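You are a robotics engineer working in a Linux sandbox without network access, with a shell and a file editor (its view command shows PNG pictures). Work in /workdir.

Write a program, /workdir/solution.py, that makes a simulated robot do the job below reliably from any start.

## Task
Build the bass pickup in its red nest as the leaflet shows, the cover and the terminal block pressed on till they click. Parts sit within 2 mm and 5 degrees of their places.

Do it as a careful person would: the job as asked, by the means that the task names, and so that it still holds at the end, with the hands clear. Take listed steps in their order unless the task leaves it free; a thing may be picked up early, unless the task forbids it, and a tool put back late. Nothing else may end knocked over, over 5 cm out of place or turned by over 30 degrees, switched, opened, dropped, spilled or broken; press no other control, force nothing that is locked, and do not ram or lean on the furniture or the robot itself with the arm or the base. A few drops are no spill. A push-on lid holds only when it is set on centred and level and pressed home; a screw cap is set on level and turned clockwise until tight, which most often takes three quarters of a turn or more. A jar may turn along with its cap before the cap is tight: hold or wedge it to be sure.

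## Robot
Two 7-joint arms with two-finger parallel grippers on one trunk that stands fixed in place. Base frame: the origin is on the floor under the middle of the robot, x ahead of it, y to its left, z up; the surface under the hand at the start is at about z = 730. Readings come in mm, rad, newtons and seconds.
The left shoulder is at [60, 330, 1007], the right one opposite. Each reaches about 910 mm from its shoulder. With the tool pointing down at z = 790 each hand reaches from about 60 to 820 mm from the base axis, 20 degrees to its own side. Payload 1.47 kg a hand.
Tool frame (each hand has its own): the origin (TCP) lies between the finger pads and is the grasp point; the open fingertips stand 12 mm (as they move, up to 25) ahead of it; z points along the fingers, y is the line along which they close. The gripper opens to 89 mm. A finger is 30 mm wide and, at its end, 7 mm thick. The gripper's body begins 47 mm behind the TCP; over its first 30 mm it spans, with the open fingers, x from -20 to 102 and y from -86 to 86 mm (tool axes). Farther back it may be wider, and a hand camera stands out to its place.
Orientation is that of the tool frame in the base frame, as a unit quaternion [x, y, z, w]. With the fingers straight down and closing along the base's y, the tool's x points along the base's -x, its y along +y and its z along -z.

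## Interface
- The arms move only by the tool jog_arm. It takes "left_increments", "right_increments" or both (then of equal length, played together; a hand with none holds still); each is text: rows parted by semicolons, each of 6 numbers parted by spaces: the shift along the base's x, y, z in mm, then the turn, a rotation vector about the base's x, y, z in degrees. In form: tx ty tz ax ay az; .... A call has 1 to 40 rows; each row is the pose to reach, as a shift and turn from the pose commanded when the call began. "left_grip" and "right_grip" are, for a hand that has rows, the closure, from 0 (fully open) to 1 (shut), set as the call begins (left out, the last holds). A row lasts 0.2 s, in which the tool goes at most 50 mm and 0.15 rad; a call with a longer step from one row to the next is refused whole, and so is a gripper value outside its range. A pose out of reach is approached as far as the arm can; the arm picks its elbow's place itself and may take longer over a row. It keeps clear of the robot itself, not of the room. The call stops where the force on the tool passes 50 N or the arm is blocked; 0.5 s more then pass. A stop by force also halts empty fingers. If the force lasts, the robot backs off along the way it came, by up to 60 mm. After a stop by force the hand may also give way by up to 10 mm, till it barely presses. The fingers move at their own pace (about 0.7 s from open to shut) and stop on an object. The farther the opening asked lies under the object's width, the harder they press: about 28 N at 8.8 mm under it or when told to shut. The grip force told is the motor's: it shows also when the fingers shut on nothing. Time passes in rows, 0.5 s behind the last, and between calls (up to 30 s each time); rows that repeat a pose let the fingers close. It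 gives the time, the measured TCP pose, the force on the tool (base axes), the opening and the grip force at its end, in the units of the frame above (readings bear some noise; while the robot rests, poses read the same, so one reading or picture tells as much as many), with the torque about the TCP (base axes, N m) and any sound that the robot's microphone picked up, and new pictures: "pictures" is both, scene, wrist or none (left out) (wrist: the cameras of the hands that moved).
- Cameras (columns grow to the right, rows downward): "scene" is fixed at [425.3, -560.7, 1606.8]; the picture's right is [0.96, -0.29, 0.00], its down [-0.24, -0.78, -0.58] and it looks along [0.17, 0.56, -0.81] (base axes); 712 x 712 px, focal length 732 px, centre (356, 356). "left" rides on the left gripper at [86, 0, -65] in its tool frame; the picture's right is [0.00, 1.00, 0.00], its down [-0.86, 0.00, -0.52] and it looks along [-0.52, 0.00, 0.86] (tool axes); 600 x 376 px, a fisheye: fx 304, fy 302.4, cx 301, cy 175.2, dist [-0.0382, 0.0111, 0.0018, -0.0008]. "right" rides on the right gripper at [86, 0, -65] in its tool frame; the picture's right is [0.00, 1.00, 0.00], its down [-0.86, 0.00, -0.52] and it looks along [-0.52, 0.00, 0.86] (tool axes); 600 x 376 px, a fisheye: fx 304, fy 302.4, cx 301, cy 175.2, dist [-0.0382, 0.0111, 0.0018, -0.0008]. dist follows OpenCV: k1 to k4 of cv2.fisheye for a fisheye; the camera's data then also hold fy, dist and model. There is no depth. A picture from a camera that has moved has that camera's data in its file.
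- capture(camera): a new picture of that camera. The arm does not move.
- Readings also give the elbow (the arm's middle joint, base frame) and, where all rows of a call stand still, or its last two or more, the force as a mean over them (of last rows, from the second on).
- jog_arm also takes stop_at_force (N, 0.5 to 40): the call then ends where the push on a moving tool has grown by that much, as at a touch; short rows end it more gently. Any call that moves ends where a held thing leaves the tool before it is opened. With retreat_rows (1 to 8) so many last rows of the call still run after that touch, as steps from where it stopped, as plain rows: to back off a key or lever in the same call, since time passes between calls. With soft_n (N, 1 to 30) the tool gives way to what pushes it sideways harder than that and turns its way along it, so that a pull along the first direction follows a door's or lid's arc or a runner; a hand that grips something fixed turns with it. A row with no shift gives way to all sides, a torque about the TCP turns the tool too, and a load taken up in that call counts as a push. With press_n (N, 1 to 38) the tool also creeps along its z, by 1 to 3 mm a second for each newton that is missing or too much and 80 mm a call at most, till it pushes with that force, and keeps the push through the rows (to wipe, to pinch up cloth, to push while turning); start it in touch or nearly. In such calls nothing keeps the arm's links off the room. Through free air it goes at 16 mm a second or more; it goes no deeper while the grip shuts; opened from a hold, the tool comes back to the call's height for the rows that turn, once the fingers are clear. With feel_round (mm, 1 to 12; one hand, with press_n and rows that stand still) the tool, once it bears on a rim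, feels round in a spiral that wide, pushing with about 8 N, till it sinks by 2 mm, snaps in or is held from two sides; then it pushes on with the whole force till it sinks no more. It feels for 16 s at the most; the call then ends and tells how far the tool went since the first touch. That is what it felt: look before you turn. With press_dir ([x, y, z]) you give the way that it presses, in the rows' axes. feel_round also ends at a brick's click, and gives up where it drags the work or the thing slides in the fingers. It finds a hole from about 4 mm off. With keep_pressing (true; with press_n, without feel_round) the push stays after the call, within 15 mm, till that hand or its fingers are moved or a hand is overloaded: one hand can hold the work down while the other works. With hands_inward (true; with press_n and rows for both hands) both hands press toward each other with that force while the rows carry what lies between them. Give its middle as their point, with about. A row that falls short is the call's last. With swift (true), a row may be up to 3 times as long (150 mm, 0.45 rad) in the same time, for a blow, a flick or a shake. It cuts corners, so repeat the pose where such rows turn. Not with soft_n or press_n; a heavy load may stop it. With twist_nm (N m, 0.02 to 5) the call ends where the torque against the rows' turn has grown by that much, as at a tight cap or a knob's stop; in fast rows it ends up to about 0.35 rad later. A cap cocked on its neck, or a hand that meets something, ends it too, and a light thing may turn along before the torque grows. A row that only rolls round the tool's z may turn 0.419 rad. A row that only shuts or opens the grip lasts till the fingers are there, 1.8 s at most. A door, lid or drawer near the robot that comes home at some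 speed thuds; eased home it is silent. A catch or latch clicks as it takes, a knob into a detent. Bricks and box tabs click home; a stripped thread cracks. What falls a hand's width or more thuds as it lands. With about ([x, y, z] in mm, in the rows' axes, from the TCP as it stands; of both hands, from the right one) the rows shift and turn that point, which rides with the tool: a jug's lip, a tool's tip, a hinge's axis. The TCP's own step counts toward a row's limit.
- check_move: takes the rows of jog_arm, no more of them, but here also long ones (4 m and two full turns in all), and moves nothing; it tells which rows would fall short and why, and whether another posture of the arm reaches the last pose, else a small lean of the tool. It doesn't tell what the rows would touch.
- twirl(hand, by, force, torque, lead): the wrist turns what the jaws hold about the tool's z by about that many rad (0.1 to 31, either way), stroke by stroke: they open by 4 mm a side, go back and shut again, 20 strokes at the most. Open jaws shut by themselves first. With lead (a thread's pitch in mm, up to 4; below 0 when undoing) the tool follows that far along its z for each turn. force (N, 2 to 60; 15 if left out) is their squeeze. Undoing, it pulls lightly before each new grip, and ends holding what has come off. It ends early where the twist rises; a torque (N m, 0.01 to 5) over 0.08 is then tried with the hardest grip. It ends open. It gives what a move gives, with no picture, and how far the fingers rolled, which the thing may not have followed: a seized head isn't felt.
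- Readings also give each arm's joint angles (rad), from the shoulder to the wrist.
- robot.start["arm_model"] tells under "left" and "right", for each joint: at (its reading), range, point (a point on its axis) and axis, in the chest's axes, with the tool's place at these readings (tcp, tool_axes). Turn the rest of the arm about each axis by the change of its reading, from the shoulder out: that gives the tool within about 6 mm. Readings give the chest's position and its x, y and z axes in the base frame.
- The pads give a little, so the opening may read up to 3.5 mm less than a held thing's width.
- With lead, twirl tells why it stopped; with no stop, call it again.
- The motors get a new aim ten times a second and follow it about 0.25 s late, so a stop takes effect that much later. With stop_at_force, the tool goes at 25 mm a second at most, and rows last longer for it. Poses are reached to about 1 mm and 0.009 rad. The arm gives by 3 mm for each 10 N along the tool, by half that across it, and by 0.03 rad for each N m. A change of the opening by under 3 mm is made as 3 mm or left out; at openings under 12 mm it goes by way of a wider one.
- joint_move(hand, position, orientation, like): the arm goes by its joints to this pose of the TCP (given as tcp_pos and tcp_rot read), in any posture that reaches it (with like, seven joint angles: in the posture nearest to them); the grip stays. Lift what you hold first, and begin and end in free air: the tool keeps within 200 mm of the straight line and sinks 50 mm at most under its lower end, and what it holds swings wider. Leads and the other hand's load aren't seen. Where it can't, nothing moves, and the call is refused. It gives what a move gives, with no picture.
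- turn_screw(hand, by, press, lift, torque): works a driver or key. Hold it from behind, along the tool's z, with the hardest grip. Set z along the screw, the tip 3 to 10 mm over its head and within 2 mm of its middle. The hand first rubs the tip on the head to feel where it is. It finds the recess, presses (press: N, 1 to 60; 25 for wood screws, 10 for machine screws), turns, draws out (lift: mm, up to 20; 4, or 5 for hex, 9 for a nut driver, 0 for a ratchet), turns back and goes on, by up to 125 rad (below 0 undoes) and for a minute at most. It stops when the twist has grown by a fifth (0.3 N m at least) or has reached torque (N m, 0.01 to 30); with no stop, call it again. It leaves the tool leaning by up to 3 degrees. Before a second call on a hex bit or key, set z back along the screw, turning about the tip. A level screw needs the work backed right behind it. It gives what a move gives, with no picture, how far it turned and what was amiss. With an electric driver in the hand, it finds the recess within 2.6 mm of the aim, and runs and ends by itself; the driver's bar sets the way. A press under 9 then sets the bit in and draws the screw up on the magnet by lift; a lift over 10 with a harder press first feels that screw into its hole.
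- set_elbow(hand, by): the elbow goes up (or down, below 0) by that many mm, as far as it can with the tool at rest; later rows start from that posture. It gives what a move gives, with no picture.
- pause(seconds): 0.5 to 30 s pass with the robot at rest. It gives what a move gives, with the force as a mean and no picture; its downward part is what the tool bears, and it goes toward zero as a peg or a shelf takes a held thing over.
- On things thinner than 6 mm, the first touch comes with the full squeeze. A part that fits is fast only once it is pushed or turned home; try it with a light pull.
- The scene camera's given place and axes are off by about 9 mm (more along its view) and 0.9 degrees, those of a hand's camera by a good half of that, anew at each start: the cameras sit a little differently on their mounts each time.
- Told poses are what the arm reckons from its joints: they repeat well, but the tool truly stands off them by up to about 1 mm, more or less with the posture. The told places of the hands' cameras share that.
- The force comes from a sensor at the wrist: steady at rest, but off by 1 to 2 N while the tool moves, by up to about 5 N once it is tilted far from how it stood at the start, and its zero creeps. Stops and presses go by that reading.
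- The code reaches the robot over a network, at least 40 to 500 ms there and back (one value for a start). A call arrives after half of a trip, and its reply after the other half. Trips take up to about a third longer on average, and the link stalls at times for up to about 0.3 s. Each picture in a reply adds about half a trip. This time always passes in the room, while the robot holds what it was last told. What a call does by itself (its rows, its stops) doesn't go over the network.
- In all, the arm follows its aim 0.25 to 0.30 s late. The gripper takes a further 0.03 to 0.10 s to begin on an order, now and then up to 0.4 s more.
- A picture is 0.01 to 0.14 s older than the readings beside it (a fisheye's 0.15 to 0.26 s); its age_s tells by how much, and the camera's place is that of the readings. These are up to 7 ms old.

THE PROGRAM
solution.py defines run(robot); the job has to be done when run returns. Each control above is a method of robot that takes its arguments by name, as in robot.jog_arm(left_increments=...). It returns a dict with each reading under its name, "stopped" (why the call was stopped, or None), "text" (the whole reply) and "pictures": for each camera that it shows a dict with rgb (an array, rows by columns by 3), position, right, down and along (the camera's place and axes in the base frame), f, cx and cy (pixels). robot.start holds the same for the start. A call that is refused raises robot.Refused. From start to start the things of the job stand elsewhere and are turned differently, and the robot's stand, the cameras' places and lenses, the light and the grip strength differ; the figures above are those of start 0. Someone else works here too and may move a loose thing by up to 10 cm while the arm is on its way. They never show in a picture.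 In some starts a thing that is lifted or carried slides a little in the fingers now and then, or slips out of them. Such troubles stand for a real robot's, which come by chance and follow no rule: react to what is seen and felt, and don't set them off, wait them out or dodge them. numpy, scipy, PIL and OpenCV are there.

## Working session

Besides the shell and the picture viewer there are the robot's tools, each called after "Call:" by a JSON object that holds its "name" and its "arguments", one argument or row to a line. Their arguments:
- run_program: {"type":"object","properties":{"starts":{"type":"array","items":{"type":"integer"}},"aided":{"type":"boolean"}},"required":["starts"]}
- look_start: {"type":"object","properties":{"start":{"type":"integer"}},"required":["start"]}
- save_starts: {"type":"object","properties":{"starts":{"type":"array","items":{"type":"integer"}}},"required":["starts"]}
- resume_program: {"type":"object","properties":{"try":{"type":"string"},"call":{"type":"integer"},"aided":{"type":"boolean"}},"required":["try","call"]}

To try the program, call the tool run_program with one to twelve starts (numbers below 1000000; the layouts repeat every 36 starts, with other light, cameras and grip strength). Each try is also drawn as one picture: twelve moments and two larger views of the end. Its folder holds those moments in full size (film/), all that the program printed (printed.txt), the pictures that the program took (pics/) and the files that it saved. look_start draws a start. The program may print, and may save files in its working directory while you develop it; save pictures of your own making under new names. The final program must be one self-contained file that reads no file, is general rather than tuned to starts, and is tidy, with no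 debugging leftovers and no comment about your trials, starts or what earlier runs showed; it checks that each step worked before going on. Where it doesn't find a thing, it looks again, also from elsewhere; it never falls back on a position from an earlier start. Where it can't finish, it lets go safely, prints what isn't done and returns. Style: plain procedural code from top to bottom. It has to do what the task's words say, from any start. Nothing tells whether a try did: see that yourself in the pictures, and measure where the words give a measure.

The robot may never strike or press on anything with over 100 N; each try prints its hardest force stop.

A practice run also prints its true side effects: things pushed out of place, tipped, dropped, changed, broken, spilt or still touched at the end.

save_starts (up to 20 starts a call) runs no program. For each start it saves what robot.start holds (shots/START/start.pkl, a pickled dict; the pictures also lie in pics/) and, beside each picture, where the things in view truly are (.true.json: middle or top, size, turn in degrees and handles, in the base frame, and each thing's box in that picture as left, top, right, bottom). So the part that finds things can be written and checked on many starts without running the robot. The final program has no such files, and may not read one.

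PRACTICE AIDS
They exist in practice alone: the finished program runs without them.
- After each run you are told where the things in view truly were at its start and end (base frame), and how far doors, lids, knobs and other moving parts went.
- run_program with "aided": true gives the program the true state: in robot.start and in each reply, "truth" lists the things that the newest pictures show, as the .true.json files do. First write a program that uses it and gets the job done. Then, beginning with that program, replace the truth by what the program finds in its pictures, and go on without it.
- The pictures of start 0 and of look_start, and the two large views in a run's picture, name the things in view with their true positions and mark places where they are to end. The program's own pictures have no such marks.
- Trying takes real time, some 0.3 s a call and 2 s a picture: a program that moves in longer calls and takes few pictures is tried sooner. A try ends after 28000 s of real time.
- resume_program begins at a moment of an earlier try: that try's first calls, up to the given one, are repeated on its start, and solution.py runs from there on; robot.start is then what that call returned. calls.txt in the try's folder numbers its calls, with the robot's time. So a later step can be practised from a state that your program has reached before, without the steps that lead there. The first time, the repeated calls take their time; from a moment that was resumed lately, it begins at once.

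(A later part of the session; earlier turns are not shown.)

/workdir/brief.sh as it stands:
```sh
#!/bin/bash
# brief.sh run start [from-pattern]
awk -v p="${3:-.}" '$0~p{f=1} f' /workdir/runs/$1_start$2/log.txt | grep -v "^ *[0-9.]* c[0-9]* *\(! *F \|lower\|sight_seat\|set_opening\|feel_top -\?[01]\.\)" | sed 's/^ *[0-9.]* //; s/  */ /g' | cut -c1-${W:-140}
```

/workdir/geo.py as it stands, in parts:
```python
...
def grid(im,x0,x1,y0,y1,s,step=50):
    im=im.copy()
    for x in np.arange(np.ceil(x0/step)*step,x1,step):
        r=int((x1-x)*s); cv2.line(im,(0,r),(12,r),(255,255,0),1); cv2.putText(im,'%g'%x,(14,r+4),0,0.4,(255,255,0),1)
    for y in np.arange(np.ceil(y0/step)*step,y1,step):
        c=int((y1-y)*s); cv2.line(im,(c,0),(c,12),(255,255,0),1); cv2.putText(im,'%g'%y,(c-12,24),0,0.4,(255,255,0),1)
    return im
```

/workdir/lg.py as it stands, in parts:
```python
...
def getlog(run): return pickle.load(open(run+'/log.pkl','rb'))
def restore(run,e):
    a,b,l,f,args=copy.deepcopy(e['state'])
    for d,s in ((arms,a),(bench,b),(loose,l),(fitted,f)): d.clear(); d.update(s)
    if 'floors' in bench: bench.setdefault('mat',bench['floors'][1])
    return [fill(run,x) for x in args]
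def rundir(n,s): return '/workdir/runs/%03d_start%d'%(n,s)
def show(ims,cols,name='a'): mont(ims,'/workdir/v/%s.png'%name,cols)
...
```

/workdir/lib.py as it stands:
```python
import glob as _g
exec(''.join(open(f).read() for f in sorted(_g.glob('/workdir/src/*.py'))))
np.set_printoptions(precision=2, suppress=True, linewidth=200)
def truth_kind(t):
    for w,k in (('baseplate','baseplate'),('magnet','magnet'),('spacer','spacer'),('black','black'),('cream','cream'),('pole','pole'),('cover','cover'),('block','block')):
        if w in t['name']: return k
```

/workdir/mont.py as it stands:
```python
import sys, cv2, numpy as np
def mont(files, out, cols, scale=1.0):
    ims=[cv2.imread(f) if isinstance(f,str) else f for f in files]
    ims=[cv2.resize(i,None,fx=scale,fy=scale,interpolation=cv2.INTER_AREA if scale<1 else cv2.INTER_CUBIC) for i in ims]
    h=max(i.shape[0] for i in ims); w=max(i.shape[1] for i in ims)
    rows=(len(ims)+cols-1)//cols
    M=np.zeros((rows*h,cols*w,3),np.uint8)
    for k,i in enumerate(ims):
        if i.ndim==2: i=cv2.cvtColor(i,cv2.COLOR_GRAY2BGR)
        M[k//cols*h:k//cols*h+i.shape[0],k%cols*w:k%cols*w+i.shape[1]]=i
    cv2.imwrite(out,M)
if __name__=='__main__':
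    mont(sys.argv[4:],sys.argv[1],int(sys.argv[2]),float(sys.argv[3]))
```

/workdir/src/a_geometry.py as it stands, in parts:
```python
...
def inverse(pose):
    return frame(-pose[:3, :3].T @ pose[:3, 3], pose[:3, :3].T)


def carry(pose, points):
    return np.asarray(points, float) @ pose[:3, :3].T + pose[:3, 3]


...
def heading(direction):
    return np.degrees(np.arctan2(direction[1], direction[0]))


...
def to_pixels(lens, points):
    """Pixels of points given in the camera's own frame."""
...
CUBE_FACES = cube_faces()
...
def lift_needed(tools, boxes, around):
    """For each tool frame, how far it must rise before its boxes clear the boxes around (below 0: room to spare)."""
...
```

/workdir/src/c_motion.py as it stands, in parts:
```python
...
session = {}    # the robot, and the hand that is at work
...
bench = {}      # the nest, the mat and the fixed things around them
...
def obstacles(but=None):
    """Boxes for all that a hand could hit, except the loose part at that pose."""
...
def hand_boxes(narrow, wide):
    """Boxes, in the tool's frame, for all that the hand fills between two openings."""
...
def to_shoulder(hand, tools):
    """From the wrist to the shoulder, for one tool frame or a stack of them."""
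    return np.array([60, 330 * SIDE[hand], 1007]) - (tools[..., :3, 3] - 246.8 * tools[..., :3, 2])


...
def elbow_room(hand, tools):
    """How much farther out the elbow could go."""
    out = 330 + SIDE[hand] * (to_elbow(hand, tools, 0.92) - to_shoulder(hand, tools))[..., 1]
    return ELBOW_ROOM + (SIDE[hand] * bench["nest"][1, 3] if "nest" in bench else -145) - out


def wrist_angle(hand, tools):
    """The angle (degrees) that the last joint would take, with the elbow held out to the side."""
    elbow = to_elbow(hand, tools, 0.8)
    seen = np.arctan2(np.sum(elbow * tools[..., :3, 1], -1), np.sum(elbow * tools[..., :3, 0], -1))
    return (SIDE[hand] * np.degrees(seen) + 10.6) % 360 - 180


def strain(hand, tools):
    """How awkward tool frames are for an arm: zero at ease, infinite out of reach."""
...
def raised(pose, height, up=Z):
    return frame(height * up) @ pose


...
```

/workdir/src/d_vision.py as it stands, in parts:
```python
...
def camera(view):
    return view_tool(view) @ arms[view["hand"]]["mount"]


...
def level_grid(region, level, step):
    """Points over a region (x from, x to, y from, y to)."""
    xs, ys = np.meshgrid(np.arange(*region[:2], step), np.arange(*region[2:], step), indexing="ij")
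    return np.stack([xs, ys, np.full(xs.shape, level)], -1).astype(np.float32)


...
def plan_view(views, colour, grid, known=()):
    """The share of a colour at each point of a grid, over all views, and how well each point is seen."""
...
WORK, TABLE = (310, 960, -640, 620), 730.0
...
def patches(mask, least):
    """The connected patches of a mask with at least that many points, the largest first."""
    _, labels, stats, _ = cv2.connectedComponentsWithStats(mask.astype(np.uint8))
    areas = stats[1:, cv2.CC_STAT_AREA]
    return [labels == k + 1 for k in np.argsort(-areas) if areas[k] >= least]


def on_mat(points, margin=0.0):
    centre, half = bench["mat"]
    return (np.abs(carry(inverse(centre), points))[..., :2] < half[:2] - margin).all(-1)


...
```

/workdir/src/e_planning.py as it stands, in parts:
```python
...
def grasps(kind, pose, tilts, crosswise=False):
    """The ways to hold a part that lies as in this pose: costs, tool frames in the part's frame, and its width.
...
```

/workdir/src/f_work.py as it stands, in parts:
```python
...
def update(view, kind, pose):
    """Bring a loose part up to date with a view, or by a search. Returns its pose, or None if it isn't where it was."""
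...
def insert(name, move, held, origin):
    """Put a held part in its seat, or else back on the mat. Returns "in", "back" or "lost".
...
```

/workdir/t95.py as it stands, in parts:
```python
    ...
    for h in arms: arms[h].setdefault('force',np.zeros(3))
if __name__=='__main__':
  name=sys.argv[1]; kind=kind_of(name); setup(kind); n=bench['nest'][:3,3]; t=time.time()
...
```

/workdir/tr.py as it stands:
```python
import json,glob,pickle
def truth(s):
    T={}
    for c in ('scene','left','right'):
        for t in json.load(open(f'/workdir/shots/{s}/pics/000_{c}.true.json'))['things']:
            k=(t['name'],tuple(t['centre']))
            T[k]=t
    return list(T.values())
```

View /workdir/runs/031_start323/film.png

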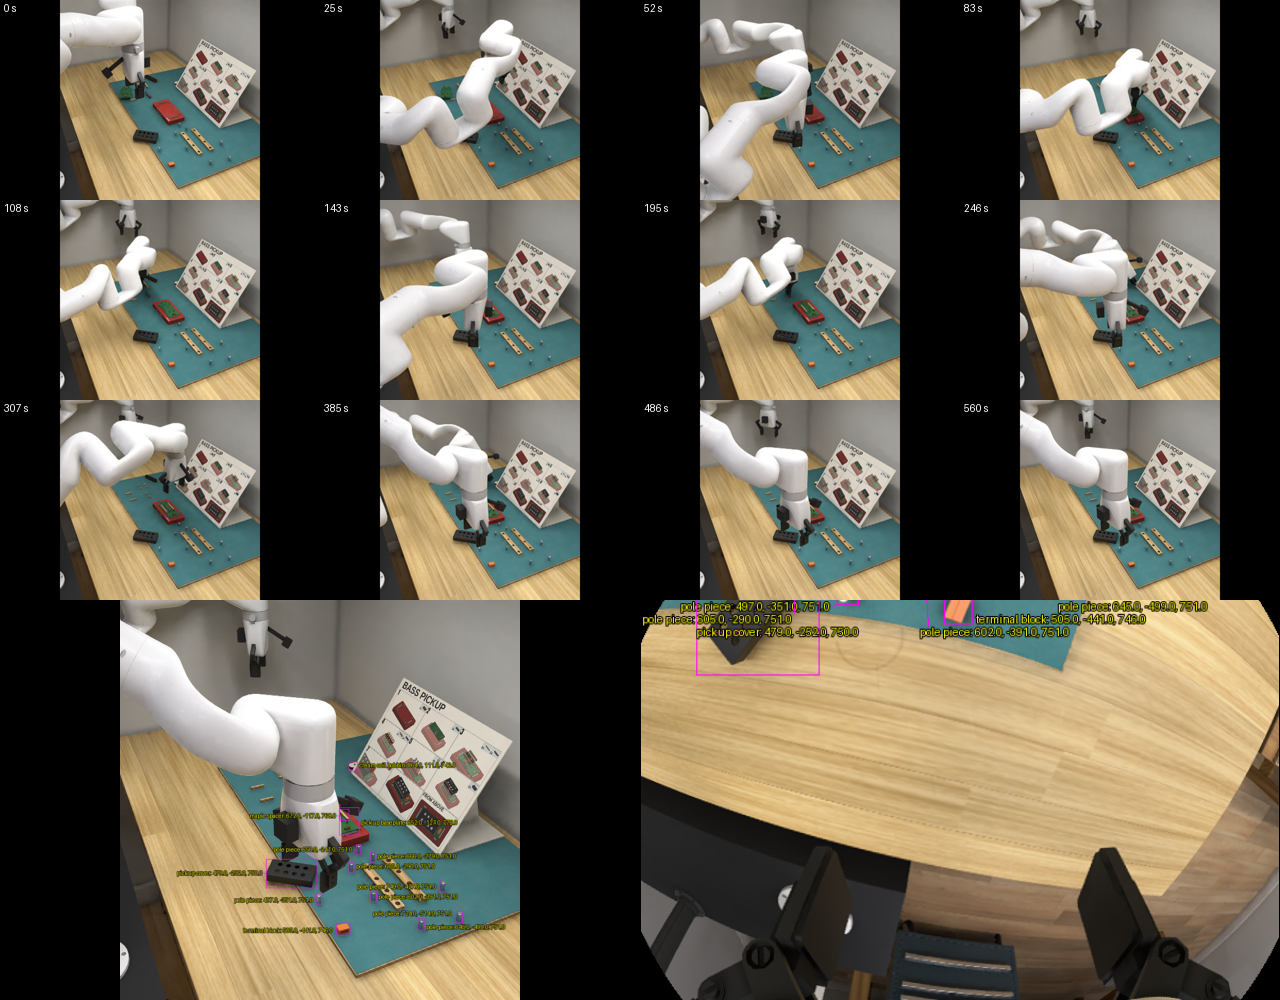

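```bash
cd /workdir && cat > t99.py <<'EOF'
exec(open('/workdir/lg2.py').read())
np.set_printoptions(precision=1,suppress=True,linewidth=200)
for s in (323,320,297):
    d=rundir(31,s); LOGS=getlog(d)
    bare=[e for e in LOGS if e['fn']=='map_parts'][0]['bare'].astype(np.float32)
    e=[e for e in LOGS if e['fn']=='plan' and e['result'] is None and 'cream' in e['state'][4][0]][1]
    n,P=restore(d,e); bench['bare']=bare; session.update(failed=[],hand='left',askew=[],clicks=0)
    print(s,P[:3,3],heading(P[:3,0]),'leaflet',bench['leaflet'][0][0][:3,3],bench['leaflet'][0][1])
    for tilts in ((33,),(40,),(46,),(52,),(56,)):
        costs,holds,w=grasps('cream',P,tilts)
        T=P@holds; st=strain('left',T); st2=strain('left',raised(T,40))
        way=to_shoulder('left',T); span=np.linalg.norm(way,axis=-1); along=np.sum(way*T[...,:3,2],-1)
        stretch=np.hypot(along,np.sqrt(span**2-along**2)-76); k=stretch.argmin()
        print(tilts,len(T),'fin',np.isfinite(st).sum(),np.isfinite(st2).sum(),'minstretch %.0f wrist %.0f room %.0f'%(stretch[k],wrist_angle('left',T[k]),elbow_room('left',T[k])),'lift',lift_needed(T[k:k+1],hand_boxes(w,w+10),obstacles(but=P)[2:]),lift_needed(T[k:k+1],hand_boxes(w,w+2),bench['floors']), 'toolx',T[k][:3,0])
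EOF
python3 t99.py; ./brief.sh 017 212 "install magnet" | head -20;  ./brief.sh 028 261 "install magnet" | head -12
```

```text
323 [864.  111.2 746.3] 0.6846304208634169 leaflet [ 945. -122.  857.] [ 60. 218. 170.]
(33,) 30 fin 9 10 minstretch 621 wrist 50 room 236 lift [83.3] [-3.] toolx [0.8 0.  0.5]
(40,) 30 fin 15 15 minstretch 604 wrist 59 room 210 lift [79.] [-3.] toolx [0.8 0.  0.6]
(46,) 30 fin 15 15 minstretch 593 wrist 66 room 195 lift [74.6] [-3.] toolx [0.7 0.  0.7]
(52,) 30 fin 15 15 minstretch 585 wrist 75 room 183 lift [69.7] [-3.] toolx [0.6 0.  0.8]
(56,) 30 fin 15 15 minstretch 581 wrist 80 room 178 lift [66.3] [-3.] toolx [0.6 0.  0.8]
320 [869.4 316.6 746.6] -1.2487408537609532 leaflet [945.   76.  857.3] [ 60. 214. 170.]
(33,) 30 fin 15 15 minstretch 592 wrist 33 room 301 lift [62.6] [-3.] toolx [ 0.8 -0.   0.5]
(40,) 30 fin 15 15 minstretch 575 wrist 40 room 278 lift [56.7] [-3.] toolx [ 0.8 -0.   0.6]
(46,) 30 fin 15 15 minstretch 564 wrist 47 room 263 lift [51.3] [-3.] toolx [ 0.7 -0.   0.7]
(52,) 30 fin 15 15 minstretch 557 wrist 56 room 252 lift [45.8] [-3.] toolx [ 0.6 -0.   0.8]
(56,) 30 fin 15 15 minstretch 555 wrist 62 room 246 lift [39.2] [-8.5] toolx [ 0.6 -0.   0.8]
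297 [953.2 212.3 746.5] 37.48253340236383 leaflet [995.  -73.  857.3] [ 60. 215. 170.]
(33,) 30 fin 0 0 minstretch 727 wrist 69 room 384 lift [129.1] [-3.] toolx [0.7 0.5 0.5]
(40,) 30 fin 0 0 minstretch 715 wrist 74 room 392 lift [121.5] [-3.] toolx [0.6 0.5 0.6]
(46,) 30 fin 0 0 minstretch 706 wrist 79 room 397 lift [122.4] [-3.] toolx [0.6 0.4 0.7]
(52,) 30 fin 0 0 minstretch 699 wrist 84 room 403 lift [122.8] [-3.] toolx [0.5 0.4 0.8]
(56,) 30 fin 0 0 minstretch 695 wrist 88 room 405 lift [119.9] [-8.5] toolx [0.4 0.3 0.8]
c102 install magnet True ==========
c103 examine cream #103 [894.29 194.66 746.38] d[-0.68 0.86 0. ] lean 0
c108 take cream left tilt 33 cost 22.5 drop 0.0 open 56 seat False w 22.0 
c109 sight_held cream #109 [ 1.88 -0.02 0.22 -0.07 -0.32 -0.03] 0.91
c114 set_down cream True
c116 examine cream #116 [580.4 49.38 746.38] d[ 0.16 -0.92 0. ] lean 0
c121 take cream right tilt 7 cost 0.8 drop 0.0 open 32 seat True w 22.0 
c122 sight_held cream #122 [-0.33 -0.01 0.4 0.01 -0.51 0.16] 0.91
c122 sight_held cream #122 [-0.33 -0.01 0.4 0.01 -0.51 0.16] 0.91
c123 sight_held cream #123 [-0.36 -0. 0.37 0.02 -0.45 0.16] 0.92
c124 sight_held cream #124 [-0.36 -0. 0.37 0.01 -0.44 0.16] 0.91
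c126 feel_in cream bobbin True [0.01 0.2 1.06] drop 0.0
```

```bash
cd /workdir && grep -n "install pole 7" -A60 runs/031_start319/log.txt | cut -c1-220; tail -12 runs/031_start319/calls.txt | cut -c1-700
```

```text
288: 759.1 c339 install pole 7 True ==========
289- 766.7 c341 examine pole #341 [347.21 670.95 740.95] d[-130.79   89.95    6.5 ] lean 0
290- 769.9 c342    ! the force on the tool passed its limit at 89 N (the readings are from after the stop)  F [ 0.7 -0.4 -0.6] w 88.8
291- 772.3 c344    ! the force on the tool passed its limit at 61 N (the readings are from after the stop)  F [ 0.9 -0.1 -0.8] w 88.8
292- 774.8 c346    ! the force on the tool passed its limit at 81 N (the readings are from after the stop)  F [ 0.8  0.5 -0.3] w 88.8
293- 780.0 c348 cpu 44 elbow (594.9, 15) nest [652.74 -76.97 761.95]
338 757.3 s jog_arm
339 759.1 s jog_arm
340 763.7 s jog_arm
341 766.7 s jog_arm
342 769.9 s jog_arm
343 771.4 s jog_arm
344 772.3 s jog_arm
345 773.8 s jog_arm
346 774.8 s jog_arm
347 776.2 s jog_arm
348 780.0 s jog_arm
349 780.1 s capture
```

```bash
cd /workdir && grep -n "map_parts" runs/031_start319/log.txt | cut -c1-600; sed -n 1,330p src/d_vision.py
```

```text
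3:  50.7 c14 map_parts baseplate:[462 102 742] block:[765 -53 744]L cream:[861 205 746] cover:[ 452 -133  745] magnet:[627 116 751] spacer:[618 214 751],[658 214 751] black:[731 283 746] pole:[ 566 -284  751],[580 -76 751],[ 600 -324  751],[571 -52 751],[ 559 -386  751],[756  24 751],[ 722 -434  751],[478 581 734]L


# ---------------------------------------------------------------- colours

# log(red / green) and log(blue / green), counted from those of the mat
COLOURS = {"mat": (0, 0), "wood": (0.57, -0.33), "grey": (0.43, -0.01), "green": (-0.07, -0.35),
           "cream": (0.47, -0.17), "orange": (0.95, -0.52), "red": (1.38, -0.14)}
USUAL_SHARE = {"baseplate": 0.5, "spacer": 0.55, "magnet": 0.55, "cream": 0.85, "black": 0.55,
               "pole": 0.5, "cover": 0.65, "block": 0.6}
# Wood and steel shade into cream where they shine: "pale" counts cream in part.
WOOD, STEEL = "wood pale", "grey pale"
COLOUR_OF = {"baseplate": "green", "spacer": WOOD, "magnet": STEEL, "cream": "cream orange",
             "black": "grey orange", "pole": STEEL, "cover": STEEL, "block": "orange"}


def chroma(rgb):
    logs = np.log(cv2.GaussianBlur(rgb.astype(np.float32), (0, 0), 0.7) + 8)
    return logs[..., [0, 2]] - logs[..., 1:2]


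def mat_tint(views):
    """The mat's colour as this camera sees it."""
    values = np.concatenate([chroma(view["rgb"])[::3, ::3].reshape(-1, 2) for view in views])
    tint = np.array([-0.42, 0.0])
    for radius in (0.25, 0.15, 0.1):
        tint = np.median(values[np.linalg.norm(values - tint, axis=1) < radius], 0)
    return tint


def colour_map(view, colours):
    """For each pixel, how surely it has one of these colours."""
    if "colours" not in view:
        values = chroma(view["rgb"]) - arms[view["hand"]]["tint"].astype(np.float32)
        misses = np.array([np.sum((values - np.float32(centre)) ** 2, -1) for centre in COLOURS.values()])
        weights = np.exp((misses.min(0) - misses) / (2 * 0.07 ** 2))
        view["colours"] = dict(zip(COLOURS, np.uint8(255 * weights / weights.sum(0))))
        view["colours"]["pale"] = np.uint8(0.6 * view["colours"]["cream"])
    return sum(view["colours"][name] / np.float32(255) for name in colours.split())


# ---------------------------------------------------------------- fitting edge models to pictures

def view_tool(view):
    return frame(arms[view["hand"]]["offset"]) @ view["told"]


def camera(view):
    return view_tool(view) @ arms[view["hand"]]["mount"]


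def finger_shadows(width, grow=1.5):
    """Boxes, in the tool's frame, for what of the gripper can hide a thing from its camera."""
    tip, gap = fingertip(width), max(width / 2 - 7, min(width / 2 - 0.75, 5))
    boxes = [box(0, 0, -90, -55, 60, 150)]
    for s in (1, -1):
        boxes += [box(0, s * (width / 2 + 3.8 + grow / 2), tip - 18, tip + grow, 30 + 2 * grow, 7.6 + 2 * grow),
                  box(0, s * (width / 2 + 6.3 + grow / 2), tip - 42, tip - 15, 30 + 2 * grow, 12.6 + 2 * grow),
                  box(0, s * (gap + 23), tip - 90, tip - 38, 40, 46)]
    return boxes


def finger_edges(width):
    tip, half = fingertip(width), width / 2
    return np.vstack([piece for s in (1, -1) for piece in (
        edge((15, s * (half + 7.6), tip - 15), (15, s * (half + 7.6), tip - 4), X, X, 1),
        edge((13.5, s * (half + 2.5), tip), (13.5, s * (half + 5.2), tip), X, X, 0.4),
        edge((-10, s * half, tip - 1.8), (10, s * half, tip - 1.8), X, X, 1.5),
        edge((-14.75, s * half, tip - 20), (-14.75, s * half, tip - 6), X, X, 1.5))])


def edge_places(model, pose):
    """Places and directions of a model's samples, for a pose in the camera's frame."""
    points, tangents = carry(pose, model[:, :3]), model[:, 3:6] @ pose[:3, :3].T
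    return points + model[:, 12:] * unit(np.cross(tangents, points)), tangents


def in_picture(view, points):
    pixels = to_pixels(view, points)
    height, width = view["rgb"].shape[:2]
    return ((pixels > 4) & (pixels < (width - 5, height - 5))).all(-1) & (unit(points)[..., 2] > 0.53)


def visible_edges(view, model, pose, boxes, outline=False):
    """The samples that show in a view; with outline, only those on the thing's silhouette."""
    points, _ = edge_places(model, pose)
    facing = np.sum(model[:, 6:12].reshape(-1, 2, 3) @ pose[:3, :3].T * -unit(points)[:, None], -1)
    shown = (facing.max(1) > 0.05) & in_picture(view, points) & ~hidden(np.zeros(3), points, boxes)
    return model[shown & (facing.min(1) < 0.1)] if outline else model[shown]


def edge_normals(view, model, pose):
    """The samples' pixels, and the unit normals of their edges there, pointing out of the thing."""
    points, tangents = edge_places(model, pose)
    pixels = to_pixels(view, points)
    along = unit(to_pixels(view, points + 0.1 * tangents) - pixels)
    normals = np.stack([-along[:, 1], along[:, 0]], 1)
    outward = (model[:, 6:9] + model[:, 9:12]) @ pose[:3, :3].T + points - carry(pose, model[:, :3])
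    signs = np.sum((to_pixels(view, points + 0.1 * outward) - pixels) * normals, 1)
    return pixels, np.where(signs[:, None] < 0, -normals, normals)


def seek_edges(view, model, pose, reach, colour):
    """Where the picture's edge lies nearest to each sample: pixels, normals and weights.

    With a colour, the edge sought is where that colour ends."""
    pixels, normals = edge_normals(view, model, pose)
    steps = np.arange(-reach - 2.5, reach + 2.51, 0.5)
    sideways = np.arange(-1.5, 1.6)[:, None] * (normals[:, None, ::-1] * (1, -1))
    grid = (pixels[:, None] + steps[:, None] * normals[:, None])[:, :, None] + sideways[:, None]
    profile = sample(view["light"] if colour is None else colour_map(view, colour), grid).mean(2)
    slope = 2 * ndimage.gaussian_filter1d(profile, 1.3, axis=1, order=1, mode="nearest")
    if colour is None:
        slope = np.linalg.norm(slope, axis=2)
        strength = 116 * slope / (profile.mean(2) + 0.004) ** 0.55
    else:
        slope = np.maximum(-slope, 0)
        strength = 70 * slope
    peaks = (slope >= np.roll(slope, -1, 1)) & (slope > np.roll(slope, 1, 1)) & (np.abs(steps) <= reach + 0.25)
    merit = np.where(peaks, strength / (strength + 10) * np.exp(-(steps / reach) ** 2), 0)
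    rows, best = np.arange(len(model)), np.clip(merit.argmax(1), 1, len(steps) - 2)
    before, at, after = (slope[rows, best + k] for k in (-1, 0, 1))
    found = steps[best] + 0.5 * np.clip(0.5 * (before - after) / (before - 2 * at + after - 1e-12), -0.5, 0.5)
    power = np.where(merit.max(1) > 0, strength[rows, best] ** 2, 0)
    return pixels + found[:, None] * normals, normals, power / (power + 36)


def solve(scene, spread, reaches, colour=None, start=None):
    """The numbers that lay a scene's models on their pictures' edges, and the share of edges met.

    scene(numbers) lists (view, model, pose, hiding boxes), the last two in the camera's frame.
    Each number is expected within its spread of zero."""
    spread = np.asarray(spread, float)
    numbers, free = np.zeros(len(spread)) if start is None else start.copy(), np.flatnonzero(spread)
    for reach in reaches:
        items = scene(numbers)
        models = [visible_edges(view, model, pose, boxes, colour is not None) for view, model, pose, boxes in items]
        if sum(map(len, models)) < 8:
            return numbers, 0.0
        found = [seek_edges(item[0], model, item[2], reach, colour) for item, model in zip(items, models)]
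        targets, normals, weights = (np.concatenate(parts) for parts in zip(*found))
        trials = [numbers] + [numbers + 1e-3 * np.eye(len(spread))[k] for k in free]
        pixels = np.array([np.concatenate([to_pixels(item[0], edge_places(model, item[2])[0])
                                           for item, model in zip(scene(trial), models)]) for trial in trials])
        misses = np.sum((pixels - targets) * normals, -1)
        slopes, step = (misses[1:] - misses[0]).T / 1e-3, np.zeros(len(free))
        for k in range(8):
            trust = weights / (1 + ((misses[0] + slopes @ step) / max(0.3, 0.6 * reach / (1 + k))) ** 2)
            step = -np.linalg.solve(slopes.T @ (slopes * trust[:, None]) + np.diag(spread[free] ** -2.0),
                                    slopes.T @ (trust * misses[0]) + numbers[free] / spread[free] ** 2)
        numbers[free] += step
    return numbers, float(np.mean(weights * np.exp(-((misses[0] + slopes @ step) / 0.8) ** 2)))


def best_of(fits):
    return max(fits, key=lambda result: result[1])


def fit(views, model, pose, spread, reaches=(3, 2, 1.5), colour=None, hiders=(), start=None):
    """A model's pose, refined on pictures within the spread (mm, degrees, own axes), and the share of edges met."""
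    backs = [inverse(camera(view)) for view in views]
    boxes = [moved(back @ view_tool(view), finger_shadows(view["width"])) + moved(back, hiders)
             for view, back in zip(views, backs)]
    if start is not None:
        step = inverse(pose) @ start
        start = np.r_[step[:3, 3], turn_between(frame(), step)]

    def scene(six):
        trial = pose @ nudge(six)
        return [(view, model, back @ trial, hiding) for view, back, hiding in zip(views, backs, boxes)]

    numbers, share = solve(scene, spread, reaches, colour, start)
    return pose @ nudge(numbers), share


# ---------------------------------------------------------------- searching the bench by colour

def level_grid(region, level, step):
    """Points over a region (x from, x to, y from, y to)."""
    xs, ys = np.meshgrid(np.arange(*region[:2], step), np.arange(*region[2:], step), indexing="ij")
    return np.stack([xs, ys, np.full(xs.shape, level)], -1).astype(np.float32)


def open_pixels(view, known):
    """For each pixel, whether it shows something else than the fingers and the known boxes."""
    clear = np.zeros(view["rgb"].shape[:2], np.uint8)
    cv2.circle(clear, (int(view["cx"]), int(view["cy"])), int(view["fx"]), 1, -1)
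    clear[[0, 1, -2, -1]] = clear[:, [0, 1, -2, -1]] = 0
    boxes = moved(view_tool(view), finger_shadows(view["width"], 2.0)) + list(known)
    for centre, half in moved(inverse(camera(view)), boxes):
        for outline in to_pixels(view, carry(centre, CUBE_FACES * half)):
            cv2.fillPoly(clear, [outline.round().astype(np.int32)], 0)
    return clear.astype(np.float32)


def plan_view(views, colour, grid, known=()):
    """The share of a colour at each point of a grid, over all views, and how well each point is seen."""
    total, seen = np.zeros(grid.shape[:2], np.float32), np.zeros(grid.shape[:2], np.float32)
    for view in views:
        back = inverse(camera(view)).astype(np.float32)
        points = np.float32(grid) @ back[:3, :3].T + back[:3, 3]
        clear = open_pixels(view, known)
        both = sample(np.dstack([clear, clear * colour_map(view, colour)]), to_pixels(view, points))
        weight = (300 * float(camera(view)[2, 3] - grid[0, 0, 2]) / np.einsum("ijk,ijk->ij", points, points)) ** 2
        seen += weight * both[..., 0]
        total += weight * both[..., 1]
    return total / (seen + 1e-3), seen


def stencil(length, width, yaw, step):
    """A kernel that rewards a colour inside a footprint, and counts it against the bands around it."""
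    radius = int((np.hypot(length, width) / 2 + 12) / step)
    xs, ys = np.mgrid[-radius:radius + 1, -radius:radius + 1] * step
    along, across = np.abs(carry(turn(Z, -yaw), np.stack([xs, ys, 0 * xs], -1))[..., :2]).transpose(2, 0, 1)
    if length == width:
        along = across = np.hypot(xs, ys)
    gap = 2.0 + 0.06 * width
    beyond, beside = along - length / 2, across - width / 2
    inside = (beyond <= -1) & (beside <= -1)
    sides = (beside > gap) & (beside <= gap + 4) & ((length == width) | (beyond < 0))
    ends = (beyond > gap) & (beyond <= gap + 4) & ((length == width) | (beside < 0))
    return np.float32(inside / inside.sum() - 0.7 * sides / sides.sum() - 0.6 * ends / ends.sum())


def match(views, colour, footprint, grid, count=1, known=(), allowed=True):
    """The best places on a grid for a footprint of that colour: a list of (score, frame)."""
    length, width = footprint
    share, _ = plan_view(views, colour, grid, known)
    best, yaws = np.full(share.shape, -9, np.float32), np.zeros(share.shape, np.float32)
    for yaw in [0] if length == width else np.arange(0, 180, 7.5 if length > 3 * width else 15):
        score = cv2.filter2D(share, -1, stencil(length, width, yaw, grid[1, 0, 0] - grid[0, 0, 0]),
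                             borderType=cv2.BORDER_CONSTANT)
        yaws[score > best] = yaw
        best = np.maximum(best, score)
    best, found = np.where(allowed, best, -9), []
    for _ in range(count):
        i, j = np.unravel_index(best.argmax(), best.shape)
        found.append((float(best[i, j]), frame(grid[i, j]) @ turn(Z, yaws[i, j])))
        near = np.s_[max(i - 80, 0):i + 80, max(j - 80, 0):j + 80]
        local = np.abs(carry(inverse(found[-1][1]), grid[near]))
        best[near][(local[..., 0] < 0.5 * length + 6) & (local[..., 1] < 0.5 * width + 6)] = -9
    return found


# ---------------------------------------------------------------- the cameras, the nest and its surroundings

WORK, TABLE = (310, 960, -640, 620), 730.0


def rough_nest(views):
    score, pose = match(views, "red", (176, 90), level_grid(WORK, TABLE + MAT_HEIGHT + NEST_HEIGHT, 3.0))[0]
    return pose if score > 0.5 else None


def rough_mount(views):
    """The shift of a camera on its mount that lays the open fingers' edges on those in its pictures."""
    shade = np.mean([np.log(view["light"].mean(2) + 0.01) for view in views], 0)
    contrast = np.hypot(*np.gradient(cv2.GaussianBlur(shade, (0, 0), 1.2)))
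    across, along = np.arange(-13.5, 14, 0.75), np.arange(-24, 25, 1.5)
    shifts = np.array(list(product(across, across, along)), np.float32)
    points = np.float32(carry(inverse(MOUNT), finger_edges(views[0]["width"])[::3, :3]))
    return shifts[np.sqrt(sample(contrast, to_pixels(views[0], points - shifts[:, None]))).mean(1).argmax()]


def calibrate(hand, views, nest):
    """Fit a camera's mount to its fingers and to the nest in its last two views. Returns the nest and its share."""
    def unpack(numbers):
        return MOUNT @ nudge(numbers[:6]), nest @ nudge(np.r_[numbers[6:9], 0, 0, numbers[9]])

    def scene(numbers, model):
        mount, pose = unpack(numbers)
        back = inverse(mount)
        items = [(view, model, back @ inverse(view["told"]) @ pose, moved(back, finger_shadows(view["width"], 4)))
                 for view in views]
        return items + [(view, finger_edges(view["width"]), back, []) for view in views if model is not body]

    body = np.vstack([rim(0, 0, -1.9, 176, 90, 6, step=4), rim(0, 0, -NEST_HEIGHT, 176, 90, 6, face=-Z, step=4)])
    numbers, views = np.r_[rough_mount(views), np.zeros(7)], views[-2:]
    numbers, _ = solve(lambda trial: scene(trial, body), [0] * 6 + [9, 9, 0, 4], (16, 12, 8, 5, 3), "red", numbers)
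    arms[hand]["mount"], nest = unpack(numbers)
    label = level_grid((66, 84, -43, -36), 0, 1.0)
    nest = min([nest, nest @ turn(Z, 180)], key=lambda pose: plan_view(views, "red", carry(pose, label))[0].mean())
    nest = nest @ shift(2)
    starts = [np.r_[numbers[:6], x, y, 0, 0] for x, y in ((0, 0), (2, 0), (-2, 0), (0, 2), (0, -2))]
    numbers, share = best_of(solve(lambda trial: scene(trial, EDGES["nest"]), [4, 4, 7, 0.6, 0.6, 0.6, 9, 9, 3, 4],
                                   (4, 4, 3, 3, 2, 1.5, 1.5), start=start) for start in starts)
    arms[hand]["mount"], nest = unpack(numbers)
    return nest, share


def rectangle_box(points, low, high, grow):
    (x, y), (length, width), yaw = cv2.minAreaRect(points[:, :2].astype(np.float32))
    return shift(x, y, (low + high) / 2) @ turn(Z, yaw), np.array([length + grow, width + grow, high - low]) / 2


def patches(mask, least):
    """The connected patches of a mask with at least that many points, the largest first."""
    _, labels, stats, _ = cv2.connectedComponentsWithStats(mask.astype(np.uint8))
    areas = stats[1:, cv2.CC_STAT_AREA]
    return [labels == k + 1 for k in np.argsort(-areas) if areas[k] >= least]


def on_mat(points, margin=0.0):
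    centre, half = bench["mat"]
    return (np.abs(carry(inverse(centre), points))[..., :2] < half[:2] - margin).all(-1)


def over_nest(points, margin=0.0):
    return (np.abs(carry(inverse(bench["nest"]), points) + 2 * X)[..., :2] < (88 + margin, 45 + margin)).all(-1)


def floor_under(points, margin=0.0):
    return bench["nest"][2, 3] - NEST_HEIGHT - MAT_HEIGHT * ~on_mat(points, margin)


def sinks_by(kind, pose):
    """How deep a part at a pose would at least be in the table, the mat or the nest."""
    longest = np.eye(3)[np.argmax(SIZE[kind])] * np.ptp(SIZE[kind])
    spine = carry(pose, np.linspace(-0.45, 0.45, 7)[:, None] * longest)
    return min(SIZE[kind]) / 2 - min(np.min(spine[:, 2] - floor_under(spine, 12)), gap_to(spine, assembly()[:1]).min())


def bare_around(points):
    """How far (mm) the mat was seen to be bare around points."""
    return sample(bench["bare"], (points[..., 1::-1] - (WORK[2], WORK[0])) / 2)


def map_bench(views):
    """Find the mat, its bare places and the leaflet that stands on it."""
    level = bench["nest"][2, 3] - NEST_HEIGHT
    grid = level_grid(WORK, level, 2.0)
```

```bash
cd /workdir && cat dv.py | head -80; ls shots | tr '\n' ' '; ls shots/0 shots/0/pics; python3 - <<'EOF'
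import glob,os,collections
by=collections.defaultdict(list)
for d in sorted(glob.glob('/workdir/runs/0*_start*')):
    if os.path.exists(d+'/log.pkl') and int(d.split('/')[-1][:3])>=15: by[int(d.split('start')[-1])%36].append(d.split('/')[-1].replace('_start',':'))
for k in range(36): print(k,by[k][-3:],end=' | ')
EOF
```

```text
exec(open('/workdir/lib.py').read())
import pickle,glob,time
from mont import mont
RUNS=sorted(glob.glob('/workdir/runs/00[89]_*'))
def load(run):
    D=pickle.load(open(run+'/data.pkl','rb'))
    for v in D: v['light']=(v['rgb'].astype(np.float32)/255)**2.2
    return D
def crop(v,point,mm,size=200,gam=0.8,cam=None):
    C=v['told']@MOUNT if cam is None else cam; p=carry(inverse(C),point); uv=to_pixels(v,p); s=size/(2*mm*304/np.linalg.norm(p))
    M=np.array([[-1/s,0,uv[0]+size/2/s],[0,-1/s,uv[1]+size/2/s]])
    im=cv2.warpAffine(v['rgb'],M,(size,size),flags=cv2.INTER_CUBIC|cv2.WARP_INVERSE_MAP)
    return ((im/255)**gam*255).astype(np.uint8)[...,::-1].copy()
def setup(D,verbose=True):
    for h in HANDS: arms[h]={'biases':[],'offset':np.zeros(3),'mount':MOUNT,'tint':mat_tint([v for v in D if v['hand']==h and v['tag']=='survey'])}
    N={}; S={}
    n0=rough_nest([v for v in D if v['tag']=='survey'])
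    for h in HANDS:
        V=[v for v in D if v['hand']==h and v['tag'] in('survey','nest')]
        N[h],S[h]=calibrate(h,V,n0)
    bench.clear(); loose.clear(); fitted.clear()
    bench['nest']=N['right'].copy(); bench['nest'][:3,3]=(N['right'][:3,3]+N['left'][:3,3])/2
    for h in HANDS: arms[h]['offset']=bench['nest'][:3,3]-N[h][:3,3]
    V=[v for v in D if v['tag'] in('survey','nest')]
    map_bench(V)
    if verbose:
        m=lambda h:np.r_[(inverse(MOUNT)@arms[h]['mount'])[:3,3],turn_between(frame(),inverse(MOUNT)@arms[h]['mount'])]
        print('nest',bench['nest'][:3,3],'%.2f %.2f'%(heading(N['right'][:3,0]),heading(N['left'][:3,0])),'off',arms['left']['offset'],'share %.2f %.2f'%(S['right'],S['left']),m('right'),m('left'))
    return V
def drawfit(view,model,pose,size=300,hiders=(),pad=10,gam=0.7):
    back=inverse(camera(view)); P=back@pose
    m=visible_edges(view,model,P,moved(back@view_tool(view),finger_shadows(view['width']))+moved(back,hiders))
    if not len(m): return np.zeros((size,size,3),np.uint8)
    uv=to_pixels(view,edge_places(m,P)[0]); lo=uv.min(0)-pad; hi=uv.max(0)+pad; sc=size/(hi-lo).max()
    M=np.array([[-1/sc,0,hi[0]],[0,-1/sc,hi[1]]])
    im=cv2.warpAffine(view['rgb'],M,tuple(((hi-lo)*sc).astype(int)),flags=cv2.INTER_CUBIC|cv2.WARP_INVERSE_MAP)
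    im=((im/255)**gam*255).astype(np.uint8)[...,::-1].copy()
    for q in (hi-uv)*sc: cv2.circle(im,(int(q[0]*8),int(q[1]*8)),6,(0,255,255),-1,cv2.LINE_AA,3)
    return im

from tr import truth
def start_truth(run,D):
    T={}
    for t in truth(int(run.split('start')[1])%36)+[t for v in D[:10] for t in v['truth']]: T[(t['name'],tuple(t['centre']))]=t
    return list(T.values())
0 1 10 11 12 13 14 15 16 17 18 19 2 20 21 22 23 24 25 26 27 28 29 3 30 31 32 33 34 35 36 37 4 5 6 7 72 73 8 9 shots/0:
pics
start.pkl

shots/0/pics:
000_left.json
000_left.png
000_left.true.json
000_right.json
000_right.png
000_right.true.json
000_scene.json
000_scene.png
000_scene.true.json
0 ['025:216', '028:252', '029:288'] | 1 ['026:217', '028:253', '031:289'] | 2 ['019:146', '028:254', '029:290'] | 3 ['027:219', '028:255', '031:291'] | 4 ['027:220', '028:256', '029:292'] | 5 ['028:257', '031:293'] | 6 ['026:222', '028:258', '031:294'] | 7 ['019:151', '028:259', '029:295'] | 8 ['016:152', '028:260', '029:296'] | 9 ['027:225', '028:261', '031:297'] | 10 ['015:154', '016:154', '028:262'] | 11 ['015:155', '016:155', '028:263'] | 12 ['015:156', '016:156', '029:300'] | 13 ['026:229', '027:229', '029:301'] | 14 ['023:230', '024:230', '029:302'] | 15 ['016:159', '027:231', '029:303'] | 16 ['015:160', '016:160', '029:304'] | 17 ['020:233', '021:233', '029:305'] | 18 ['029:306', '030:306', '031:306'] | 19 ['015:163', '030:307'] | 20 ['030:308'] | 21 ['023:237', '024:237', '030:309'] | 22 ['030:310'] | 23 ['030:311'] | 24 ['030:312'] | 25 ['030:313'] | 26 ['030:314'] | 27 ['023:243', '024:243', '030:315'] | 28 ['017:208', '030:316'] | 29 ['030:317'] | 30 ['031:318'] | 31 ['031:319'] | 32 ['017:212', '031:320'] | 33 ['031:321'] | 34 ['031:322'] | 35 ['031:323'] | 
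```

```bash
cd /workdir && cat tr.py; cat lib.py; python3 - <<'EOF'
import sys; sys.path.insert(0,'/workdir')
from tr import truth
import numpy as np, collections
R=collections.defaultdict(list)
for k in range(36):
    T=truth(k); m=[t for t in T if 'magnet' in t['name']]
    if not m: print(k,'no magnet'); continue
    nx,ny=m[0]['centre'][0]+25,m[0]['centre'][1]-192
    for t in T: R[t['name']].append((t['centre'][0]-nx,t['centre'][1]-ny,t['centre'][0],t['centre'][1]))
    c=[t for t in T if 'cream' in t['name']]
    print(k,round(nx),round(ny),[ (np.round(t['centre'][:2]).tolist(),t.get('yaw',t.get('turn'))) for t in c],end=' | ')
print()
for n,v in R.items(): v=np.array(v); print(n,len(v),v.min(0).round(),v.max(0).round())
EOF
```

```text
import json,glob,pickle
def truth(s):
    T={}
    for c in ('scene','left','right'):
        for t in json.load(open(f'/workdir/shots/{s}/pics/000_{c}.true.json'))['things']:
            k=(t['name'],tuple(t['centre']))
            T[k]=t
    return list(T.values())
import glob as _g
exec(''.join(open(f).read() for f in sorted(_g.glob('/workdir/src/*.py'))))
np.set_printoptions(precision=2, suppress=True, linewidth=200)
def truth_kind(t):
    for w,k in (('baseplate','baseplate'),('magnet','magnet'),('spacer','spacer'),('black','black'),('cream','cream'),('pole','pole'),('cover','cover'),('block','block')):
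        if w in t['name']: return k
0 702 -77 [([860.0, 243.0], -26.0)] | 1 652 73 [([805.0, 379.0], -179.0)] | 2 652 23 [([782.0, 344.0], -176.0)] | 3 652 -27 [([810.0, 302.0], 36.0)] | 4 703 -127 [([817.0, 154.0], -170.0)] | 5 702 23 [([815.0, 70.0], -114.0)] | 6 652 -27 [([767.0, 15.0], 80.0)] | 7 653 73 [([767.0, 18.0], 106.0)] | 8 652 73 [([773.0, 310.0], -90.0)] | 9 703 -77 [([894.0, 194.0], 37.0)] | 10 652 -27 [([779.0, 258.0], -120.0)] | 11 652 -27 [([812.0, 275.0], -64.0)] | 12 652 -77 [([812.0, 219.0], 87.0)] | 13 702 -127 [([823.0, 110.0], -90.0)] | 14 653 73 [([809.0, 403.0], 6.0)] | 15 702 73 [([845.0, 390.0], -5.0)] | 16 702 -127 [([823.0, 110.0], -90.0)] | 17 702 73 [([909.0, 336.0], -154.0)] | 18 702 23 [([839.0, 346.0], 118.0)] | 19 652 73 [([790.0, 380.0], -56.0)] | 20 652 -27 [([779.0, 300.0], 32.0)] | 21 652 -27 [([772.0, 252.0], 88.0)] | 22 653 -27 [([802.0, 310.0], 21.0)] | 23 652 73 [([783.0, 309.0], -90.0)] | 24 652 -27 [([827.0, 272.0], -169.0)] | 25 652 -27 [([824.0, 234.0], -161.0)] | 26 703 73 [([829.0, 417.0], -106.0)] | 27 652 -27 [([823.0, 290.0], 173.0)] | 28 652 -27 [([861.0, 261.0], 117.0)] | 29 652 -27 [([791.0, 246.0], -23.0)] | 30 652 73 [([797.0, 409.0], 165.0)] | 31 652 -77 [([862.0, 205.0], -150.0)] | 32 652 73 [([869.0, 316.0], 179.0)] | 33 652 73 [([772.0, 58.0], 96.0)] | 34 702 23 [([878.0, 279.0], -153.0)] | 35 652 -127 [([864.0, 111.0], 1.0)] | 
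pickup baseplate 36 [-214.  -85.  439.  -89.] [-59. 382. 617. 387.]
bar magnet 36 [-25. 192. 627.  65.] [-25. 192. 678. 265.]
maple spacer 72 [-35. 292. 617. 165.] [  5. 292. 708. 365.]
black coil bobbin 36 [-207.  -91.  445. -118.] [112. 392. 811. 465.]
cream coil bobbin 36 [113. -55. 767.  15.] [217. 344. 909. 417.]
pole piece 288 [-213. -400.  442. -514.] [110. 141. 807. 183.]
pickup cover 36 [-208. -397.  444. -474.] [ 73.  72. 758. 145.]
terminal block 36 [-219. -395.  433. -462.] [112. 127. 798.  68.]
```

```bash
cd /workdir && cat > t100.py <<'EOF'
exec(open('/workdir/lg2.py').read())
ims=[]
for s,ids in ((323,(86,118)),(320,None)):
    d=rundir(31,s); LOGS=getlog(d)
    es=[e for e in LOGS if e['fn']=='examine' and e['state'][4][1]=='cream'][:2]
    js=[e for e in LOGS if e['fn']=='judge' and e['state'][4][1]=='cream'][:1]
    V=[restore(d,e)[0] for e in es[:1]]+[v for e in js for v in restore(d,e)[0]][:2]
    for v in V:
        im=v['rgb'][...,::-1].copy(); back=inverse(camera(v))
        c,h=bench['leaflet'][0]
        for o in to_pixels(v,carry(back@c,CUBE_FACES*h)): cv2.polylines(im,[o.round().astype(np.int32)],True,(0,255,255),1,cv2.LINE_AA)
        ims.append(im)
    print(bench['nest'][:3,3], carry(c,(-60,0,-170)),h)
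show(ims,3)
EOF
python3 t100.py
```

```text
[ 652.51 -126.83  761.8 ] [ 808.  -122.   739.8] [ 60. 218. 170.]
[652.39  73.7  762.1 ] [808.   76.  740.1] [ 60. 214. 170.]
```

View /workdir/v/a.png

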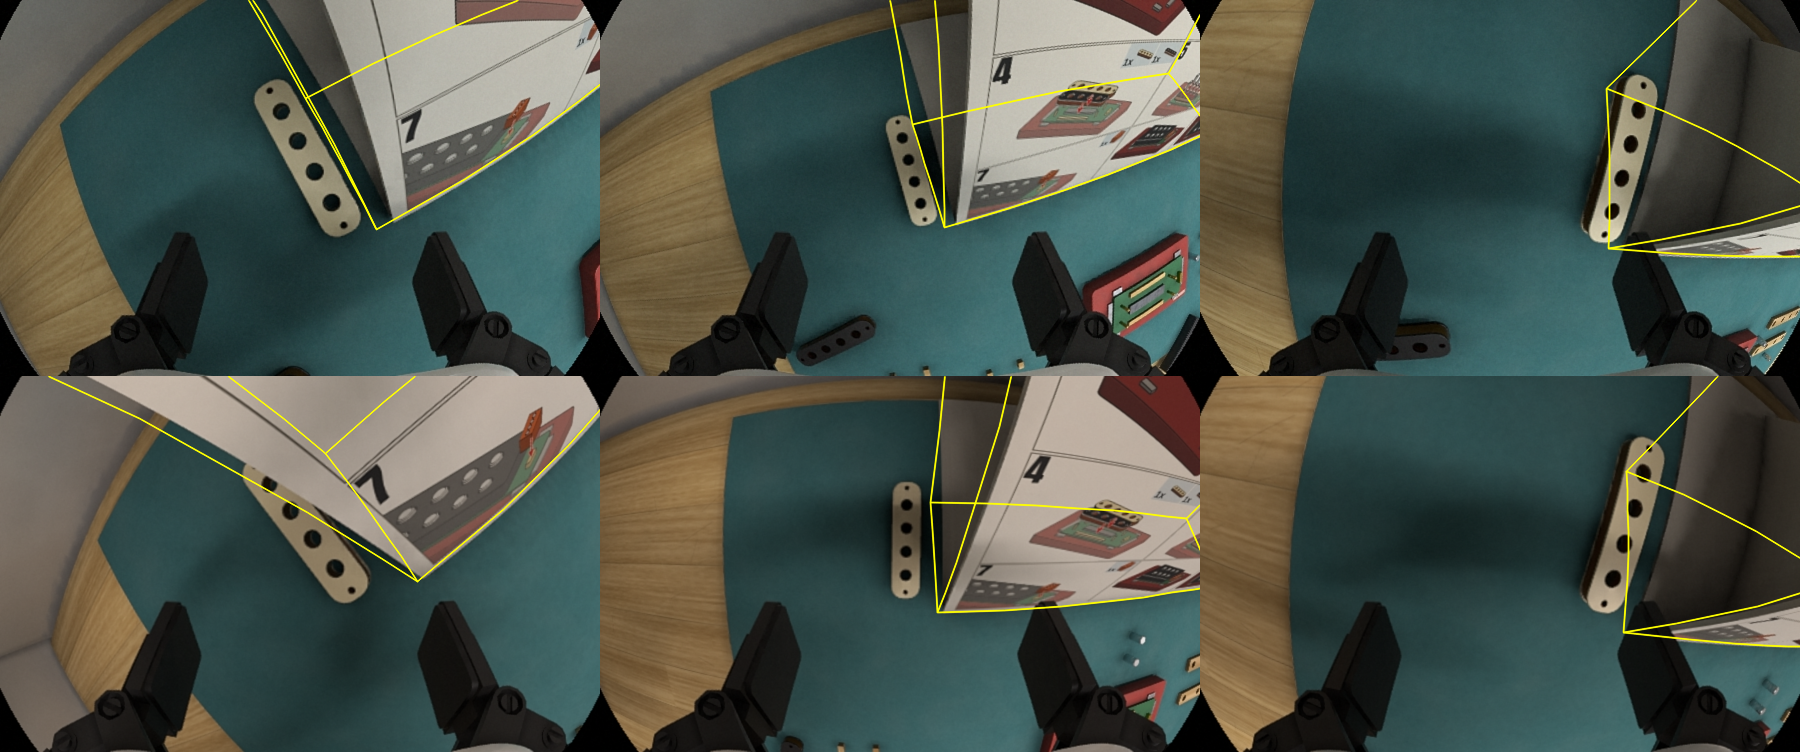

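```bash
cd /workdir && cat > t101.py <<'EOF'
exec(open('/workdir/lg2.py').read())
import collections
by=collections.defaultdict(list)
for d in sorted(glob.glob('/workdir/runs/0*_start*')):
    if os.path.exists(d+'/log.pkl') and int(d.split('/')[-1][:3])>=28: by[int(d.split('start')[-1])%36].append(d)
LATEST=[by[k][-1] for k in range(36)]
if __name__=='__main__' and len(__import__('sys').argv)>1:
  R=[]
  for d in LATEST[::2]:
    e=[e for e in getlog(d) if e['fn']=='map_parts'][0]; views=restore(d,e)[0]
    level=bench['nest'][2,3]-22; grid=level_grid(WORK,level,2.0); share,seen=plan_view(views,'mat',grid); n=bench['nest'][:3,3]
    behind = (share < 0.5) & (seen > 0.02) & (grid[..., 0] > bench["nest"][0, 3] + 70) & on_mat(grid)
    sheet=patches(cv2.morphologyEx(behind.astype(np.uint8), cv2.MORPH_OPEN, np.ones((45, 45))), 1)[0]; G=grid[sheet]-n
    row=[G[:,0].min()]
    for w in (5,11,25): f=G[G[:,0]<G[:,0].min()+w]; row+=[f[:,1].min(),f[:,1].max()]
    c,h=bench['mat']; k=carry(c,np.array(list(product((-1,1),repeat=3)))*h)-n
    print(d[-3:],np.round(row),'mat',k.min(0)[:2].round(),k.max(0)[:2].round())
EOF
python3 t101.py x
```

```text
288 [ 158. -205.  213. -205.  213. -205.  213.] mat [-172. -413.] [258. 419.]
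290 [ 157. -209.  211. -209.  211. -211.  211.] mat [-177. -415.] [307. 417.]
292 [ 157. -209.  215. -209.  215. -211.  217.] mat [-177. -413.] [257. 419.]
294 [ 157. -207.  213. -207.  215. -207.  215.] mat [-175. -415.] [307. 421.]
296 [ 157. -207.  213. -207.  213. -207.  213.] mat [-173. -415.] [307. 417.]
262 [ 158. -206.  212. -206.  212. -206.  214.] mat [-172. -414.] [308. 418.]
300 [ 156. -207.  213. -207.  213. -207.  213.] mat [-174. -413.] [308. 417.]
302 [ 157. -207.  213. -207.  213. -207.  213.] mat [-175. -415.] [307. 417.]
304 [ 159. -211.  215. -211.  217. -211.  219.] mat [-175. -415.] [257. 419.]
306 [ 157. -212.  210. -214.  210. -214.  210.] mat [-175. -414.] [257. 418.]
308 [ 157. -208.  214. -208.  216. -208.  218.] mat [-175. -416.] [307. 418.]
310 [ 158. -207.  213. -207.  215. -207.  217.] mat [-174. -415.] [308. 419.]
312 [ 159. -208.  212. -208.  214. -208.  216.] mat [-173. -416.] [307. 418.]
314 [ 158. -208.  214. -208.  214. -208.  214.] mat [-172. -414.] [258. 418.]
316 [ 157. -208.  214. -208.  214. -208.  216.] mat [-177. -414.] [307. 418.]
318 [ 157. -207.  213. -207.  213. -207.  213.] mat [-173. -415.] [307. 419.]
320 [ 158. -208.  212. -208.  212. -208.  212.] mat [-172. -416.] [308. 416.]
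322 [ 157. -209.  213. -209.  213. -211.  213.] mat [-173. -415.] [257. 419.]
```

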